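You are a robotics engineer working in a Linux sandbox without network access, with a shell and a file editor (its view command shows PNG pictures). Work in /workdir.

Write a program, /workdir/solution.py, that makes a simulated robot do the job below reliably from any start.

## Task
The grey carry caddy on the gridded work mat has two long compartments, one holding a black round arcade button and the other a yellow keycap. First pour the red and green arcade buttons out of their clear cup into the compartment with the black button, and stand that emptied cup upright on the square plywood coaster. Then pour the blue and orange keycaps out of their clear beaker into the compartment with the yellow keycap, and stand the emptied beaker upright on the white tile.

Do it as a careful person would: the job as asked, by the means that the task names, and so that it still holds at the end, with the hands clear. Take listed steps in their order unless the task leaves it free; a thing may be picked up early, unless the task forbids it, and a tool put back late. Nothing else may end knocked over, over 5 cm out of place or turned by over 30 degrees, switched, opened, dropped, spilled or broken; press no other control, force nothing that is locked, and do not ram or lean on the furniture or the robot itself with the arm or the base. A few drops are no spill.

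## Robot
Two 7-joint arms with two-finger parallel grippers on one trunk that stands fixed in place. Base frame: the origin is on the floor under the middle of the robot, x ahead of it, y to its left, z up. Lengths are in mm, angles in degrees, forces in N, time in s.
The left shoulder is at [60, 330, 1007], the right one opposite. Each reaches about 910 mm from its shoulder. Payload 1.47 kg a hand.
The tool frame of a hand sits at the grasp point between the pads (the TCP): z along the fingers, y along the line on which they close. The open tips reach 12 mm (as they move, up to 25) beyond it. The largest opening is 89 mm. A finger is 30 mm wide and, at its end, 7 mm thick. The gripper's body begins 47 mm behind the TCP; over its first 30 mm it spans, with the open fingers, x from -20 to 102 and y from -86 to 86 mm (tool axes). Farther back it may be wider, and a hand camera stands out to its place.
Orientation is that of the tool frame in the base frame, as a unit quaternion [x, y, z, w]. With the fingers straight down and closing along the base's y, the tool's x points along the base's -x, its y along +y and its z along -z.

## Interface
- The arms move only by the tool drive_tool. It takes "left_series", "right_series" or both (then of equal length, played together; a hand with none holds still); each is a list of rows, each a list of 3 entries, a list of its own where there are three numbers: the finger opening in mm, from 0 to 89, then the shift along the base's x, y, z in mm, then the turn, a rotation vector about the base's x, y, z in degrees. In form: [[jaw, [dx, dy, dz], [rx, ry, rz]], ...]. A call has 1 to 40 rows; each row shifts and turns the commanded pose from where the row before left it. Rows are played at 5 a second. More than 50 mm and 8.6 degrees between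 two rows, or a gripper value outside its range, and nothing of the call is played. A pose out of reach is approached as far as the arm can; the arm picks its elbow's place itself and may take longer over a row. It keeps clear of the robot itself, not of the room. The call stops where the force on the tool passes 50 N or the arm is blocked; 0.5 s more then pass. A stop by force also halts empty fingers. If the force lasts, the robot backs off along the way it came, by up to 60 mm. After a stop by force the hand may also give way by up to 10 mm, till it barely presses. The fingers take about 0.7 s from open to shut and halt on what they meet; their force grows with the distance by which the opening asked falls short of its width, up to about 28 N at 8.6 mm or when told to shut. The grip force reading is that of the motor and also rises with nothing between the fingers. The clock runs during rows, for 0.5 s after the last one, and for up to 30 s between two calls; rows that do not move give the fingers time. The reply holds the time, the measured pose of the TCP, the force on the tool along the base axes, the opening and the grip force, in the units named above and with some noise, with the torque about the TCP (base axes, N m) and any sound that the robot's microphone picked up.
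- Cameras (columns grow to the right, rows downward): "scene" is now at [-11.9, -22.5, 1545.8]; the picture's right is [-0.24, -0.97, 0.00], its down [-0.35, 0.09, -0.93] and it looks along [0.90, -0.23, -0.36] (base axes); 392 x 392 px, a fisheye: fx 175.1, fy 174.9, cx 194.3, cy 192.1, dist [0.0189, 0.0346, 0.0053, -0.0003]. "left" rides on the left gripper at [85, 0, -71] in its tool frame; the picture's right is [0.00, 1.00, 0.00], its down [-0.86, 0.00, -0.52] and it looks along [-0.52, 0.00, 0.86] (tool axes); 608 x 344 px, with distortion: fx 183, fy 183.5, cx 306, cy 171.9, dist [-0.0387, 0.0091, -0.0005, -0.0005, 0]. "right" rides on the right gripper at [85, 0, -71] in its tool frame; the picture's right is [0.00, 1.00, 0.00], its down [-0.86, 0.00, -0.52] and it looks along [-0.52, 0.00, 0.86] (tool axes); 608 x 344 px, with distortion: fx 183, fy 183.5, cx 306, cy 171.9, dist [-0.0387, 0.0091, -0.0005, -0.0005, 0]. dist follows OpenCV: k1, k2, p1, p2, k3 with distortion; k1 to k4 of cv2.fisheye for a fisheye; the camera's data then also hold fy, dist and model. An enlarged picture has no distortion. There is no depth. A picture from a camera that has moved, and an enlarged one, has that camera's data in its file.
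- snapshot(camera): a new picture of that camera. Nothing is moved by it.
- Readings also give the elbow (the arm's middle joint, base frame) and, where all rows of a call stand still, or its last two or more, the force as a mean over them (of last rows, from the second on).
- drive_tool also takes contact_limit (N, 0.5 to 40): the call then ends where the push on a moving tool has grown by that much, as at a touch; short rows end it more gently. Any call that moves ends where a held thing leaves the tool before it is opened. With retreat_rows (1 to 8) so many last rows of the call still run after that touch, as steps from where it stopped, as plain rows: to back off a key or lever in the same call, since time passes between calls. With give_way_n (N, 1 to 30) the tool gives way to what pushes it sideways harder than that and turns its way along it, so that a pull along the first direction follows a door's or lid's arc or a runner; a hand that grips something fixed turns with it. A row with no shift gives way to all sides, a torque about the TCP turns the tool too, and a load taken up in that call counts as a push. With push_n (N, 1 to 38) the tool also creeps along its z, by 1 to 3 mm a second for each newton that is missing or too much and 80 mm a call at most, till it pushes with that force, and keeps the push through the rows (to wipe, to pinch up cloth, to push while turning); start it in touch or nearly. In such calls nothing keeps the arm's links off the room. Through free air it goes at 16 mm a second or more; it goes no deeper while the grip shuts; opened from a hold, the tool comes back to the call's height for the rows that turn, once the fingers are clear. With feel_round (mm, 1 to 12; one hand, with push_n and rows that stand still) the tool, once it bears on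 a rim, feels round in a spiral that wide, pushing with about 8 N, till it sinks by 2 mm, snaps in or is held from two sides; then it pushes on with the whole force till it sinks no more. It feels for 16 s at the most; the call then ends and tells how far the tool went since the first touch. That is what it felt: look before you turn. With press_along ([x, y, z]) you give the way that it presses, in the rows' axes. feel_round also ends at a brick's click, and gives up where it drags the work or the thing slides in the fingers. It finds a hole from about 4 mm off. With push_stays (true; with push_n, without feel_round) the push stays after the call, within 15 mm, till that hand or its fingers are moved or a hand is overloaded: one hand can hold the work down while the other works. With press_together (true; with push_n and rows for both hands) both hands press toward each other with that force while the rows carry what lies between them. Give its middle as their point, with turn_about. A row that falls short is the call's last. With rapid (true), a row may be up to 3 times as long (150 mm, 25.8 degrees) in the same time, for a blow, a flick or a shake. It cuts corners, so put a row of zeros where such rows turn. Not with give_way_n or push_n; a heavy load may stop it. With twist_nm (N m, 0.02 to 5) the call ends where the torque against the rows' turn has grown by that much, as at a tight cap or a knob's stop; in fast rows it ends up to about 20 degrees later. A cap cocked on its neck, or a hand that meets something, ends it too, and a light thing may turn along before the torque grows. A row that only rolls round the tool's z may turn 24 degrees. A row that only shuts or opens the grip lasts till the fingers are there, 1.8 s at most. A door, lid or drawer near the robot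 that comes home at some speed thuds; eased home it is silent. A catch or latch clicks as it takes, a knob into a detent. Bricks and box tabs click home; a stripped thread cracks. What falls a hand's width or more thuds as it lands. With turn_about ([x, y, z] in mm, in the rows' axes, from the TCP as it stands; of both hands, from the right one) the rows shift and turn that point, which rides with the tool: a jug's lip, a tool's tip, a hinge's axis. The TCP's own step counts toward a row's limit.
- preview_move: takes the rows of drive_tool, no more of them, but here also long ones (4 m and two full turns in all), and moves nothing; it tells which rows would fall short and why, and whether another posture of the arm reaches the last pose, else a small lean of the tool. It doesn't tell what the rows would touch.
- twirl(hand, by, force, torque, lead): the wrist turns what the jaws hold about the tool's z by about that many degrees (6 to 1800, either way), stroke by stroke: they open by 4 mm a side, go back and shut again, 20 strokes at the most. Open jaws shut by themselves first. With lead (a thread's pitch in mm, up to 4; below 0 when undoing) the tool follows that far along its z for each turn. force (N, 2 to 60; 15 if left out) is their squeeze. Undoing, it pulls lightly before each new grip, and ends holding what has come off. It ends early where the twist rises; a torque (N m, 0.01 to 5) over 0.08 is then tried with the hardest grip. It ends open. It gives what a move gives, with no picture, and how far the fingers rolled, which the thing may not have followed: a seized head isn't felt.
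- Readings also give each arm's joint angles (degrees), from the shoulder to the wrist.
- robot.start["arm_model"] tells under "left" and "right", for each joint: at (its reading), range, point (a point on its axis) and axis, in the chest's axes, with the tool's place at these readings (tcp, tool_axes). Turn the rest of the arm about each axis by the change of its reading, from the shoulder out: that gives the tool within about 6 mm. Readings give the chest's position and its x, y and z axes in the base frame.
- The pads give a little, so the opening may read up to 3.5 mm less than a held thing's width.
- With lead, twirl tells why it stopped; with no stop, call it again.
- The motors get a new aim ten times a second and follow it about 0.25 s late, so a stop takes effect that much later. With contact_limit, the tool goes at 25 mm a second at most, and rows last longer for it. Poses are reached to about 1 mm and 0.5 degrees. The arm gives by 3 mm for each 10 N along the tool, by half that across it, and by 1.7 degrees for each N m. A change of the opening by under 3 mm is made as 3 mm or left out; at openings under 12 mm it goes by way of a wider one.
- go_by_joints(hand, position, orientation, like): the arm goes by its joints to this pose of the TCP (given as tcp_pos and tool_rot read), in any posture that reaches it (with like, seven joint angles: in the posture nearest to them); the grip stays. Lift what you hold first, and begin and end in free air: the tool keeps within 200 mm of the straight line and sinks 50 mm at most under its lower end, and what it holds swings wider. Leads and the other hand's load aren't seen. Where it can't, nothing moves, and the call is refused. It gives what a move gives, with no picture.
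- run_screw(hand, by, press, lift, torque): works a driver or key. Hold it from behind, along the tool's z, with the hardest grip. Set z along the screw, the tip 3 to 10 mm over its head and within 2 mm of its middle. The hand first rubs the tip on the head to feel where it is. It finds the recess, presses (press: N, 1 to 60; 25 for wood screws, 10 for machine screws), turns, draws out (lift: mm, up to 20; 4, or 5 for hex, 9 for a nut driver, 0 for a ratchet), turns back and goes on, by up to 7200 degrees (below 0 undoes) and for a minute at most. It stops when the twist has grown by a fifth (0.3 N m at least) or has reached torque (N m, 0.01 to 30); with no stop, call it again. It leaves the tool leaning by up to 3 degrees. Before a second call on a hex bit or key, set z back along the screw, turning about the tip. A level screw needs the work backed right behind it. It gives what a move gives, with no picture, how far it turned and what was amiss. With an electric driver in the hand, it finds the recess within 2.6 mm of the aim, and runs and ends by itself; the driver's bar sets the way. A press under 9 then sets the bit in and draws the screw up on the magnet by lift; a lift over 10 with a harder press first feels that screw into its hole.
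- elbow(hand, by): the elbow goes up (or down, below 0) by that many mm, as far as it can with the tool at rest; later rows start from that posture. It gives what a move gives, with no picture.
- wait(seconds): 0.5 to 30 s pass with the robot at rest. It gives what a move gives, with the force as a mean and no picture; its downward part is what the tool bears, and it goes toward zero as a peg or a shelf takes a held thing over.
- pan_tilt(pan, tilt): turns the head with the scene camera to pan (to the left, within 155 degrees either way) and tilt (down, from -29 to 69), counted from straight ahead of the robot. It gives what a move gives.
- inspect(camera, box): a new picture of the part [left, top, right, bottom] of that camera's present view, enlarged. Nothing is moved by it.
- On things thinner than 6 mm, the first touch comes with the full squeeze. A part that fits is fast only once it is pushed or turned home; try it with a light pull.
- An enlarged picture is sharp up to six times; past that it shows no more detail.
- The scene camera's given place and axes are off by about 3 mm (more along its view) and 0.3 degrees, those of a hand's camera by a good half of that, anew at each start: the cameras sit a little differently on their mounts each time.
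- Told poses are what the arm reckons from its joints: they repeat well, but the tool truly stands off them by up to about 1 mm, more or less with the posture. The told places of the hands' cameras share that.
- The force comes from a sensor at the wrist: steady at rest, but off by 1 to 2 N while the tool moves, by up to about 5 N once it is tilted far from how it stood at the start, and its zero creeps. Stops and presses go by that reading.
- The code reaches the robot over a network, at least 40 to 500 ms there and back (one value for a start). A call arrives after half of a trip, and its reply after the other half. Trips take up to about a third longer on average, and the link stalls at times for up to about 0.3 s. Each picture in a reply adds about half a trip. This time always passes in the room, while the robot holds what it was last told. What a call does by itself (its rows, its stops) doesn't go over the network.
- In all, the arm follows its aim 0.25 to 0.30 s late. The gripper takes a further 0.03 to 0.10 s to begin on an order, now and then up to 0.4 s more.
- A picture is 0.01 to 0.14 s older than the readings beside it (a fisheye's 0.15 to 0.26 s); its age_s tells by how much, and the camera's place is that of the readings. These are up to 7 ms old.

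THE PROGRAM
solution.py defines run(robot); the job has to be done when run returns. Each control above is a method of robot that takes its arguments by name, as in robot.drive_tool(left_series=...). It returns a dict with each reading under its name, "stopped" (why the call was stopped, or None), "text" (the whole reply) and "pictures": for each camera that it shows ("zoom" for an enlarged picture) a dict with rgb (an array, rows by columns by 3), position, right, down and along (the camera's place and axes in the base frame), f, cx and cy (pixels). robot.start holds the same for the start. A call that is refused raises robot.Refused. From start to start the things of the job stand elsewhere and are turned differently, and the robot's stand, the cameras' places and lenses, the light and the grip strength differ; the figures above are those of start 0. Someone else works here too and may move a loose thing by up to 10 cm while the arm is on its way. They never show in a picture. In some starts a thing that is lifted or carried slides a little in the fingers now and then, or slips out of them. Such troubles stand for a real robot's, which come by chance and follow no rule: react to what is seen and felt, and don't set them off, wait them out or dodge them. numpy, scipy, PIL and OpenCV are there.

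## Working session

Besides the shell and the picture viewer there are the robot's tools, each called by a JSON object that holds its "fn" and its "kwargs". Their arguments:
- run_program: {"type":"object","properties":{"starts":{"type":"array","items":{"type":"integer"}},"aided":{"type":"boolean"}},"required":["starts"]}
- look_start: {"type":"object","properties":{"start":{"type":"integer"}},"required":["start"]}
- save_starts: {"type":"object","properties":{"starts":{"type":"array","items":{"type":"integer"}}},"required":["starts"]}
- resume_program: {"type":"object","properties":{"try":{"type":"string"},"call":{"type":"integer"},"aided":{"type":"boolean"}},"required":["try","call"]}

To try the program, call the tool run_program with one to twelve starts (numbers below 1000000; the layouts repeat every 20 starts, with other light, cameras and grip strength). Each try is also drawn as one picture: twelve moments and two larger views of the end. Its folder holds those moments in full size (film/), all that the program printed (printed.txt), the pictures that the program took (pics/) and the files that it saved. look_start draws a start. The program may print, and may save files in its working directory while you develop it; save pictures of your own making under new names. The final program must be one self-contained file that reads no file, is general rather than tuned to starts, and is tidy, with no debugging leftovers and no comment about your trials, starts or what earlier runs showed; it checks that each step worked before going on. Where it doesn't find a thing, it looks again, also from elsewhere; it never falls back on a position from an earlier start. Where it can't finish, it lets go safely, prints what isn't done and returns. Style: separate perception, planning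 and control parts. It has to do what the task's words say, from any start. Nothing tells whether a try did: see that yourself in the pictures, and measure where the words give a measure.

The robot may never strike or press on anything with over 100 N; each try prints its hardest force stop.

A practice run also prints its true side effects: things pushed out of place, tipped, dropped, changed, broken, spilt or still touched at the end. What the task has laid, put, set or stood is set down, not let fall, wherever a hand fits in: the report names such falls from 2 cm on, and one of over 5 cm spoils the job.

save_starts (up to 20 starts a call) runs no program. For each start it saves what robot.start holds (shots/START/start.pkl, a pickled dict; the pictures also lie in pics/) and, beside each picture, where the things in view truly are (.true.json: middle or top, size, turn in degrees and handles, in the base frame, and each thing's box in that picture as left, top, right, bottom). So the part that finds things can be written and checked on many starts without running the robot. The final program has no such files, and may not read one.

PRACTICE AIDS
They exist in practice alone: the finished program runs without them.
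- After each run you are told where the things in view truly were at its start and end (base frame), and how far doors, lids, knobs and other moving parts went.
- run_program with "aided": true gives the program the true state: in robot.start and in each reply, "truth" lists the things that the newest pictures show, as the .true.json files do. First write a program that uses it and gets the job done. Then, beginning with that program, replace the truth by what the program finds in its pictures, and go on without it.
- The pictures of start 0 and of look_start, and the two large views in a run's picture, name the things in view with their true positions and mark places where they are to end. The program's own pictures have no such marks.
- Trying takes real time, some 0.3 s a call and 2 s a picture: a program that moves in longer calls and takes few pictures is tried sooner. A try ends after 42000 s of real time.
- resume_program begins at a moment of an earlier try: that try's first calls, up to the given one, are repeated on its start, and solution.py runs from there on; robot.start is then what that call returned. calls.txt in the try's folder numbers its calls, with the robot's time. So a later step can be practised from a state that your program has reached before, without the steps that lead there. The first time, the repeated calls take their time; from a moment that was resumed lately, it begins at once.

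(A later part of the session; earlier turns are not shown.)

View /workdir/view/a.png

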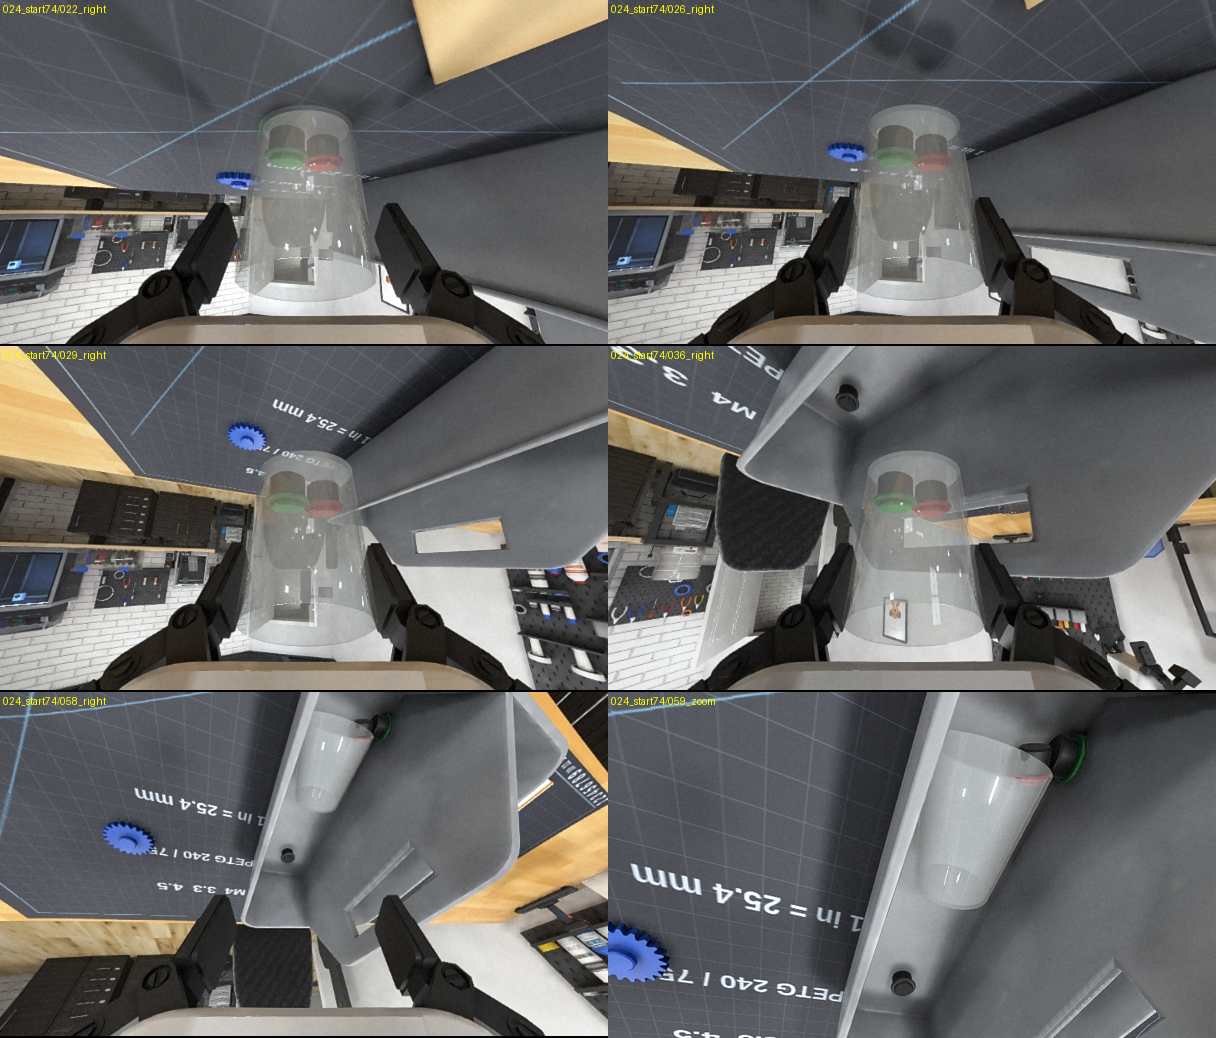

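{"fn": "run_program", "kwargs": {"starts": [77,78,79,80,81,82,83,84,85,86,87,88]}}

```text
start 77: the program ran to its end; ended at 206 s after 99 calls; force stops 0; side effects: none; picture: runs/025_start77/film.png
truly, at the start (base frame, mm): empty measuring cup middle [655.0, -421.0, 856.0], turned -90.0 degrees; caddy top [700.0, -200.0, 817.0], turned 0.0 degrees; arcade button middle [655.0, -408.0, 827.0], turned -90.0 degrees; arcade button middle [655.0, -434.0, 827.0], turned -90.0 degrees; plywood coaster middle [536.0, -429.0, 815.0], turned 154.0 degrees; lab beaker middle [668.0, 119.0, 860.0], turned 0.0 degrees; caddy top [700.0, -83.0, 817.0], turned 0.0 degrees; transfer tile middle [540.0, 192.0, 816.0], turned 66.0 degrees
truly, at the end (base frame, mm): empty measuring cup middle [537.0, -430.0, 861.0], turned -96.0 degrees; caddy top [700.0, -200.0, 817.0], turned 0.0 degrees; arcade button middle [579.0, -191.0, 827.0], turned -101.0 degrees; arcade button middle [682.0, -223.0, 827.0], turned 97.0 degrees; plywood coaster middle [536.0, -429.0, 815.0], turned 154.0 degrees; lab beaker middle [541.0, 190.0, 867.0], turned 12.0 degrees; caddy top [700.0, -83.0, 817.0], turned 0.0 degrees; keycap middle [569.0, -86.0, 822.0], turned -108.0 degrees; keycap middle [617.0, -112.0, 822.0], turned -34.0 degrees; transfer tile middle [540.0, 192.0, 816.0], turned 66.0 degrees
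truly, parts that move: wide cabinet first drawer slides from 0 (shut) to 317 (open) mm: 0 at the start, 0 to 0 on the way, 0 at the end; end cabinet first drawer slides from 0 (shut) to 383 (open) mm: 0 at the start, 0 to 0 on the way, 0 at the end; middle cabinet first drawer slides from 0 (shut) to 383 (open) mm: 0 at the start, 0 to 0 on the way, 0 at the end

start 78: the program ran to its end; ended at 183 s after 99 calls; force stops 0; side effects: none; picture: runs/025_start78/film.png
truly, at the start (base frame, mm): empty measuring cup middle [655.0, -183.0, 856.0], turned -90.0 degrees; caddy top [700.0, 38.0, 817.0], turned 0.0 degrees; arcade button middle [655.0, -170.0, 827.0], turned -90.0 degrees; plywood coaster middle [515.0, -253.0, 815.0], turned -98.0 degrees; lab beaker middle [668.0, 357.0, 860.0], turned 0.0 degrees; caddy top [700.0, 155.0, 817.0], turned 0.0 degrees; transfer tile middle [693.0, 490.0, 816.0], turned -110.0 degrees
truly, at the end (base frame, mm): empty measuring cup middle [516.0, -253.0, 861.0], turned -105.0 degrees; caddy top [700.0, 38.0, 817.0], turned 0.0 degrees; plywood coaster middle [515.0, -253.0, 815.0], turned -98.0 degrees; lab beaker middle [692.0, 489.0, 867.0], turned 23.0 degrees; caddy top [700.0, 155.0, 817.0], turned 0.0 degrees; keycap middle [572.0, 173.0, 826.0], turned 171.0 degrees; keycap middle [595.0, 132.0, 822.0], turned -176.0 degrees; transfer tile middle [693.0, 490.0, 816.0], turned -110.0 degrees
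truly, parts that move: wide cabinet first drawer slides from 0 (shut) to 317 (open) mm: 0 at the start, 0 to 0 on the way, 0 at the end; middle cabinet first drawer slides from 0 (shut) to 383 (open) mm: 0 at the start, 0 to 0 on the way, 0 at the end; middle cabinet second drawer slides from 0 (shut) to 383 (open) mm: -0 at the start, -0 to -0 on the way, -0 at the end

start 79: the program ran to its end; ended at 217 s after 99 calls; force stops 0; side effects: none; picture: runs/025_start79/film.png
truly, at the start (base frame, mm): empty measuring cup middle [605.0, -399.0, 856.0], turned -90.0 degrees; caddy top [650.0, -178.0, 817.0], turned 0.0 degrees; arcade button middle [605.0, -386.0, 827.0], turned -90.0 degrees; arcade button middle [605.0, -412.0, 827.0], turned -90.0 degrees; plywood coaster middle [530.0, -543.0, 815.0], turned 17.0 degrees; lab beaker middle [618.0, 141.0, 860.0], turned 0.0 degrees; caddy top [650.0, -61.0, 817.0], turned 0.0 degrees; transfer tile middle [539.0, 282.0, 816.0], turned 97.0 degrees
truly, at the end (base frame, mm): empty measuring cup middle [528.0, -543.0, 861.0], turned -118.0 degrees; caddy top [650.0, -178.0, 817.0], turned 0.0 degrees; arcade button middle [525.0, -148.0, 827.0], turned 154.0 degrees; arcade button middle [538.0, -207.0, 827.0], turned 97.0 degrees; plywood coaster middle [530.0, -543.0, 815.0], turned 17.0 degrees; lab beaker middle [539.0, 281.0, 867.0], turned 23.0 degrees; caddy top [650.0, -61.0, 817.0], turned 0.0 degrees; keycap middle [534.0, -47.0, 826.0], turned 63.0 degrees; keycap middle [542.0, -25.0, 822.0], turned 138.0 degrees; transfer tile middle [539.0, 282.0, 816.0], turned 97.0 degrees; carry caddy middle [650.0, -119.0, 918.0], turned 0.0 degrees
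truly, parts that move: end cabinet first drawer slides from 0 (shut) to 383 (open) mm: 0 at the start, 0 to 0 on the way, 0 at the end; wide cabinet first drawer slides from 0 (shut) to 317 (open) mm: 0 at the start, 0 to 0 on the way, 0 at the end; end cabinet second drawer slides from 0 (shut) to 383 (open) mm: 0 at the start, 0 to 0 on the way, 0 at the end; middle cabinet first drawer slides from 0 (shut) to 383 (open) mm: 0 at the start, 0 to 0 on the way, 0 at the end

start 80: the program ran to its end; ended at 189 s after 99 calls; force stops 0; side effects: none; picture: runs/025_start80/film.png
truly, at the start (base frame, mm): empty measuring cup middle [766.0, -330.0, 856.0], turned -90.0 degrees; caddy top [811.0, -109.0, 817.0], turned 0.0 degrees; arcade button middle [766.0, -317.0, 827.0], turned -90.0 degrees; arcade button middle [766.0, -343.0, 827.0], turned -90.0 degrees; plywood coaster middle [645.0, -347.0, 815.0], turned -156.0 degrees; lab beaker middle [779.0, 210.0, 860.0], turned 0.0 degrees; caddy top [811.0, 8.0, 817.0], turned 0.0 degrees; transfer tile middle [727.0, 345.0, 816.0], turned 161.0 degrees
truly, at the end (base frame, mm): empty measuring cup middle [648.0, -346.0, 861.0], turned -95.0 degrees; caddy top [811.0, -109.0, 817.0], turned 0.0 degrees; arcade button middle [711.0, -124.0, 827.0], turned 22.0 degrees; arcade button middle [774.0, -133.0, 827.0], turned 117.0 degrees; plywood coaster middle [645.0, -347.0, 815.0], turned -156.0 degrees; lab beaker middle [729.0, 341.0, 867.0], turned 14.0 degrees; caddy top [811.0, 8.0, 817.0], turned 0.0 degrees; keycap middle [691.0, -31.0, 826.0], turned -81.0 degrees; keycap middle [661.0, -29.0, 826.0], turned -81.0 degrees; transfer tile middle [727.0, 345.0, 816.0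], turned 161.0 degrees
truly, parts that move: wide cabinet first drawer slides from 0 (shut) to 317 (open) mm: 0 at the start, 0 to 0 on the way, 0 at the end; middle cabinet first drawer slides from 0 (shut) to 383 (open) mm: 0 at the start, 0 to 0 on the way, 0 at the end; middle cabinet second drawer slides from 0 (shut) to 383 (open) mm: -0 at the start, -0 to -0 on the way, -0 at the end

start 81: the program ran to its end; ended at 178 s after 102 calls; force stops 0; side effects: none; picture: runs/025_start81/film.png
truly, at the start (base frame, mm): empty measuring cup middle [617.0, -330.0, 856.0], turned -90.0 degrees; caddy top [662.0, -109.0, 817.0], turned 0.0 degrees; arcade button middle [617.0, -317.0, 827.0], turned -90.0 degrees; arcade button middle [617.0, -343.0, 827.0], turned -90.0 degrees; plywood coaster middle [582.0, -444.0, 815.0], turned 79.0 degrees; lab beaker middle [630.0, 210.0, 860.0], turned 0.0 degrees; caddy top [662.0, 8.0, 817.0], turned 0.0 degrees; transfer tile middle [521.0, 352.0, 816.0], turned 137.0 degrees
truly, at the end (base frame, mm): empty measuring cup middle [585.0, -443.0, 861.0], turned -112.0 degrees; caddy top [662.0, -109.0, 817.0], turned 0.0 degrees; arcade button middle [571.0, -83.0, 827.0], turned -105.0 degrees; plywood coaster middle [582.0, -444.0, 815.0], turned 79.0 degrees; lab beaker middle [523.0, 350.0, 867.0], turned 21.0 degrees; caddy top [662.0, 8.0, 817.0], turned 0.0 degrees; keycap middle [559.0, -24.0, 822.0], turned 6.0 degrees; keycap middle [546.0, 34.0, 822.0], turned 90.0 degrees; transfer tile middle [521.0, 352.0, 816.0], turned 137.0 degrees
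truly, parts that move: wide cabinet first drawer slides from 0 (shut) to 317 (open) mm: 0 at the start, 0 to 0 on the way, 0 at the end; middle cabinet first drawer slides from 0 (shut) to 383 (open) mm: 0 at the start, 0 to 0 on the way, 0 at the end; middle cabinet second drawer slides from 0 (shut) to 383 (open) mm: -0 at the start, -0 to -0 on the way, -0 at the end

start 82: the program ran to its end; ended at 255 s after 119 calls; force stops 0; side effects: none; picture: runs/025_start82/film.png
truly, at the start (base frame, mm): empty measuring cup middle [655.0, -469.0, 856.0], turned -90.0 degrees; caddy top [700.0, -248.0, 817.0], turned 0.0 degrees; arcade button middle [655.0, -456.0, 827.0], turned -90.0 degrees; arcade button middle [655.0, -482.0, 827.0], turned -90.0 degrees; plywood coaster middle [520.0, -633.0, 815.0], turned -49.0 degrees; lab beaker middle [668.0, 71.0, 860.0], turned 0.0 degrees; caddy top [700.0, -131.0, 817.0], turned 0.0 degrees; transfer tile middle [529.0, 51.0, 816.0], turned -98.0 degrees
truly, at the end (base frame, mm): empty measuring cup middle [518.0, -634.0, 861.0], turned -122.0 degrees; caddy top [700.0, -248.0, 817.0], turned 0.0 degrees; arcade button middle [561.0, -257.0, 827.0], turned 14.0 degrees; arcade button middle [634.0, -214.0, 827.0], turned 146.0 degrees; plywood coaster middle [520.0, -633.0, 815.0], turned -49.0 degrees; lab beaker middle [528.0, 52.0, 867.0], turned 2.0 degrees; caddy top [700.0, -131.0, 817.0], turned 0.0 degrees; keycap middle [580.0, -92.0, 822.0], turned 166.0 degrees; keycap middle [588.0, -170.0, 822.0], turned 40.0 degrees; transfer tile middle [529.0, 51.0, 816.0], turned -98.0 degrees; carry caddy middle [700.0, -189.0, 918.0], turned 0.0 degrees
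truly, parts that move: end cabinet first drawer slides from 0 (shut) to 383 (open) mm: 0 at the start, 0 to 0 on the way, 0 at the end; wide cabinet first drawer slides from 0 (shut) to 317 (open) mm: 0 at the start, 0 to 0 on the way, 0 at the end; middle cabinet first drawer slides from 0 (shut) to 383 (open) mm: 0 at the start, 0 to 0 on the way, 0 at the end

start 83: the program ran to its end; ended at 197 s after 102 calls; force stops 0; side effects: none; picture: runs/025_start83/film.png
truly, at the start (base frame, mm): empty measuring cup middle [653.0, -230.0, 856.0], turned -90.0 degrees; caddy top [698.0, -9.0, 817.0], turned 0.0 degrees; arcade button middle [653.0, -217.0, 827.0], turned -90.0 degrees; arcade button middle [653.0, -243.0, 827.0], turned -90.0 degrees; plywood coaster middle [531.0, -299.0, 815.0], turned -72.0 degrees; lab beaker middle [666.0, 310.0, 860.0], turned 0.0 degrees; caddy top [698.0, 108.0, 817.0], turned 0.0 degrees; transfer tile middle [588.0, 446.0, 816.0], turned 132.0 degrees
truly, at the end (base frame, mm): empty measuring cup middle [535.0, -294.0, 861.0], turned -96.0 degrees; caddy top [698.0, -8.0, 817.0], turned 0.0 degrees; plywood coaster middle [531.0, -299.0, 815.0], turned -72.0 degrees; lab beaker middle [590.0, 445.0, 867.0], turned 26.0 degrees; caddy top [698.0, 109.0, 817.0], turned 0.0 degrees; keycap middle [585.0, 102.0, 822.0], turned 74.0 degrees; keycap middle [653.0, 78.0, 822.0], turned -171.0 degrees; transfer tile middle [588.0, 446.0, 816.0], turned 132.0 degrees
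truly, parts that move: wide cabinet first drawer slides from 0 (shut) to 317 (open) mm: 0 at the start, 0 to 0 on the way, 0 at the end; middle cabinet first drawer slides from 0 (shut) to 383 (open) mm: 0 at the start, 0 to 0 on the way, 0 at the end; middle cabinet second drawer slides from 0 (shut) to 383 (open) mm: -0 at the start, -0 to -0 on the way, -0 at the end

start 84: the program ran to its end; ended at 192 s after 99 calls; force stops 0; side effects: none; picture: runs/025_start84/film.png
truly, at the start (base frame, mm): empty measuring cup middle [655.0, -208.0, 856.0], turned -90.0 degrees; caddy top [700.0, 14.0, 817.0], turned 0.0 degrees; arcade button middle [655.0, -195.0, 827.0], turned -90.0 degrees; arcade button middle [655.0, -221.0, 827.0], turned -90.0 degrees; plywood coaster middle [625.0, -366.0, 815.0], turned -109.0 degrees; lab beaker middle [668.0, 332.0, 860.0], turned 0.0 degrees; caddy top [700.0, 131.0, 817.0], turned 0.0 degrees; transfer tile middle [639.0, 482.0, 816.0], turned 151.0 degrees
truly, at the end (base frame, mm): empty measuring cup middle [625.0, -367.0, 861.0], turned -123.0 degrees; caddy top [700.0, 13.0, 817.0], turned 0.0 degrees; arcade button middle [582.0, 2.0, 827.0], turned -121.0 degrees; plywood coaster middle [625.0, -366.0, 815.0], turned -109.0 degrees; lab beaker middle [636.0, 480.0, 867.0], turned 26.0 degrees; caddy top [700.0, 130.0, 817.0], turned 0.0 degrees; keycap middle [587.0, 92.0, 826.0], turned -84.0 degrees; keycap middle [570.0, 100.0, 826.0], turned 44.0 degrees; transfer tile middle [639.0, 482.0, 816.0], turned 151.0 degrees
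truly, parts that move: wide cabinet first drawer slides from 0 (shut) to 317 (open) mm: 0 at the start, 0 to 0 on the way, 0 at the end; middle cabinet first drawer slides from 0 (shut) to 383 (open) mm: 0 at the start, 0 to 0 on the way, 0 at the end; middle cabinet second drawer slides from 0 (shut) to 383 (open) mm: -0 at the start, -0 to -0 on the way, -0 at the end

start 85: the program ran to its end; ended at 175 s after 99 calls; force stops 0; side effects: none; picture: runs/025_start85/film.png
truly, at the start (base frame, mm): empty measuring cup middle [575.0, -280.0, 856.0], turned -90.0 degrees; caddy top [620.0, -59.0, 817.0], turned 0.0 degrees; arcade button middle [575.0, -267.0, 827.0], turned -90.0 degrees; arcade button middle [575.0, -293.0, 827.0], turned -90.0 degrees; plywood coaster middle [450.0, -276.0, 815.0], turned -75.0 degrees; lab beaker middle [588.0, 260.0, 860.0], turned 0.0 degrees; caddy top [620.0, 58.0, 817.0], turned 0.0 degrees; transfer tile middle [518.0, 381.0, 816.0], turned -120.0 degrees
truly, at the end (base frame, mm): empty measuring cup middle [448.0, -277.0, 861.0], turned -80.0 degrees; caddy top [620.0, -59.0, 817.0], turned 0.0 degrees; arcade button middle [566.0, -74.0, 827.0], turned -58.0 degrees; arcade button middle [487.0, -72.0, 827.0], turned -36.0 degrees; plywood coaster middle [450.0, -276.0, 815.0], turned -75.0 degrees; lab beaker middle [519.0, 380.0, 867.0], turned 21.0 degrees; caddy top [620.0, 58.0, 817.0], turned 0.0 degrees; keycap middle [536.0, 36.0, 822.0], turned 15.0 degrees; keycap middle [507.0, 42.0, 822.0], turned -44.0 degrees; transfer tile middle [518.0, 381.0, 816.0], turned -120.0 degrees
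truly, parts that move: wide cabinet first drawer slides from 0 (shut) to 317 (open) mm: 0 at the start, 0 to 0 on the way, 0 at the end; middle cabinet first drawer slides from 0 (shut) to 383 (open) mm: 0 at the start, 0 to 0 on the way, 0 at the end; middle cabinet second drawer slides from 0 (shut) to 383 (open) mm: -0 at the start, -0 to -0 on the way, -0 at the end

start 86: the program ran to its end; ended at 180 s after 99 calls; force stops 0; side effects: none; picture: runs/025_start86/film.png
truly, at the start (base frame, mm): empty measuring cup middle [575.0, -280.0, 856.0], turned -90.0 degrees; caddy top [620.0, -59.0, 817.0], turned 0.0 degrees; arcade button middle [575.0, -267.0, 827.0], turned -90.0 degrees; arcade button middle [575.0, -293.0, 827.0], turned -90.0 degrees; plywood coaster middle [444.0, -316.0, 815.0], turned -170.0 degrees; lab beaker middle [588.0, 260.0, 860.0], turned 0.0 degrees; caddy top [620.0, 58.0, 817.0], turned 0.0 degrees; transfer tile middle [448.0, 249.0, 816.0], turned -168.0 degrees
truly, at the end (base frame, mm): empty measuring cup middle [448.0, -314.0, 861.0], turned -93.0 degrees; caddy top [620.0, -59.0, 817.0], turned 0.0 degrees; arcade button middle [518.0, -83.0, 827.0], turned 13.0 degrees; arcade button middle [521.0, -31.0, 827.0], turned 49.0 degrees; plywood coaster middle [444.0, -316.0, 815.0], turned -170.0 degrees; lab beaker middle [450.0, 245.0, 867.0], turned -5.0 degrees; caddy top [620.0, 58.0, 817.0], turned 0.0 degrees; keycap middle [488.0, 43.0, 822.0], turned 73.0 degrees; keycap middle [484.0, 76.0, 822.0], turned 65.0 degrees; transfer tile middle [448.0, 249.0, 816.0], turned -168.0 degrees
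truly, parts that move: wide cabinet first drawer slides from 0 (shut) to 317 (open) mm: 0 at the start, 0 to 0 on the way, 0 at the end; middle cabinet first drawer slides from 0 (shut) to 383 (open) mm: 0 at the start, 0 to 0 on the way, 0 at the end; middle cabinet second drawer slides from 0 (shut) to 383 (open) mm: -0 at the start, -0 to -0 on the way, -0 at the end

start 87: the program ran to its end; ended at 181 s after 99 calls; force stops 0; side effects: none; picture: runs/025_start87/film.png
truly, at the start (base frame, mm): empty measuring cup middle [655.0, -404.0, 856.0], turned -90.0 degrees; caddy top [700.0, -183.0, 817.0], turned 0.0 degrees; arcade button middle [655.0, -391.0, 827.0], turned -90.0 degrees; arcade button middle [655.0, -417.0, 827.0], turned -90.0 degrees; plywood coaster middle [681.0, -511.0, 815.0], turned 0.0 degrees; lab beaker middle [668.0, 136.0, 860.0], turned 0.0 degrees; caddy top [700.0, -66.0, 817.0], turned 0.0 degrees; transfer tile middle [539.0, 174.0, 816.0], turned 79.0 degrees
truly, at the end (base frame, mm): empty measuring cup middle [679.0, -511.0, 861.0], turned -110.0 degrees; caddy top [700.0, -183.0, 817.0], turned 0.0 degrees; arcade button middle [552.0, -207.0, 827.0], turned -9.0 degrees; arcade button middle [599.0, -159.0, 827.0], turned -167.0 degrees; plywood coaster middle [681.0, -511.0, 815.0], turned 0.0 degrees; lab beaker middle [537.0, 173.0, 867.0], turned 9.0 degrees; caddy top [700.0, -66.0, 817.0], turned 0.0 degrees; keycap middle [567.0, -72.0, 822.0], turned 159.0 degrees; keycap middle [662.0, -52.0, 822.0], turned -168.0 degrees; transfer tile middle [539.0, 174.0, 816.0], turned 79.0 degrees
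truly, parts that move: wide cabinet first drawer slides from 0 (shut) to 317 (open) mm: 0 at the start, 0 to 0 on the way, 0 at the end; end cabinet first drawer slides from 0 (shut) to 383 (open) mm: 0 at the start, 0 to 0 on the way, 0 at the end; middle cabinet first drawer slides from 0 (shut) to 383 (open) mm: 0 at the start, 0 to 0 on the way, 0 at the end

start 88: the program ran to its end; ended at 208 s after 99 calls; force stops 0; side effects: none; picture: runs/025_start88/film.png
truly, at the start (base frame, mm): empty measuring cup middle [655.0, -225.0, 856.0], turned -90.0 degrees; caddy top [700.0, -4.0, 817.0], turned 0.0 degrees; arcade button middle [655.0, -212.0, 827.0], turned -90.0 degrees; arcade button middle [655.0, -238.0, 827.0], turned -90.0 degrees; plywood coaster middle [550.0, -178.0, 815.0], turned -91.0 degrees; lab beaker middle [668.0, 315.0, 860.0], turned 0.0 degrees; caddy top [700.0, 113.0, 817.0], turned 0.0 degrees; transfer tile middle [550.0, 462.0, 816.0], turned -55.0 degrees
truly, at the end (base frame, mm): empty measuring cup middle [554.0, -173.0, 861.0], turned -86.0 degrees; caddy top [700.0, -4.0, 817.0], turned 0.0 degrees; arcade button middle [560.0, -42.0, 827.0], turned -96.0 degrees; arcade button middle [591.0, -21.0, 827.0], turned 125.0 degrees; plywood coaster middle [550.0, -178.0, 815.0], turned -91.0 degrees; lab beaker middle [555.0, 460.0, 867.0], turned 30.0 degrees; caddy top [700.0, 113.0, 817.0], turned 0.0 degrees; keycap middle [592.0, 132.0, 822.0], turned 107.0 degrees; keycap middle [568.0, 87.0, 826.0], turned 45.0 degrees; transfer tile middle [550.0, 462.0, 816.0], turned -55.0 degrees
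truly, parts that move: wide cabinet first drawer slides from 0 (shut) to 317 (open) mm: 0 at the start, 0 to 0 on the way, 0 at the end; middle cabinet first drawer slides from 0 (shut) to 383 (open) mm: 0 at the start, 0 to 0 on the way, 0 at the end; middle cabinet second drawer slides from 0 (shut) to 383 (open) mm: -0 at the start, -0 to -0 on the way, -0 at the end
```

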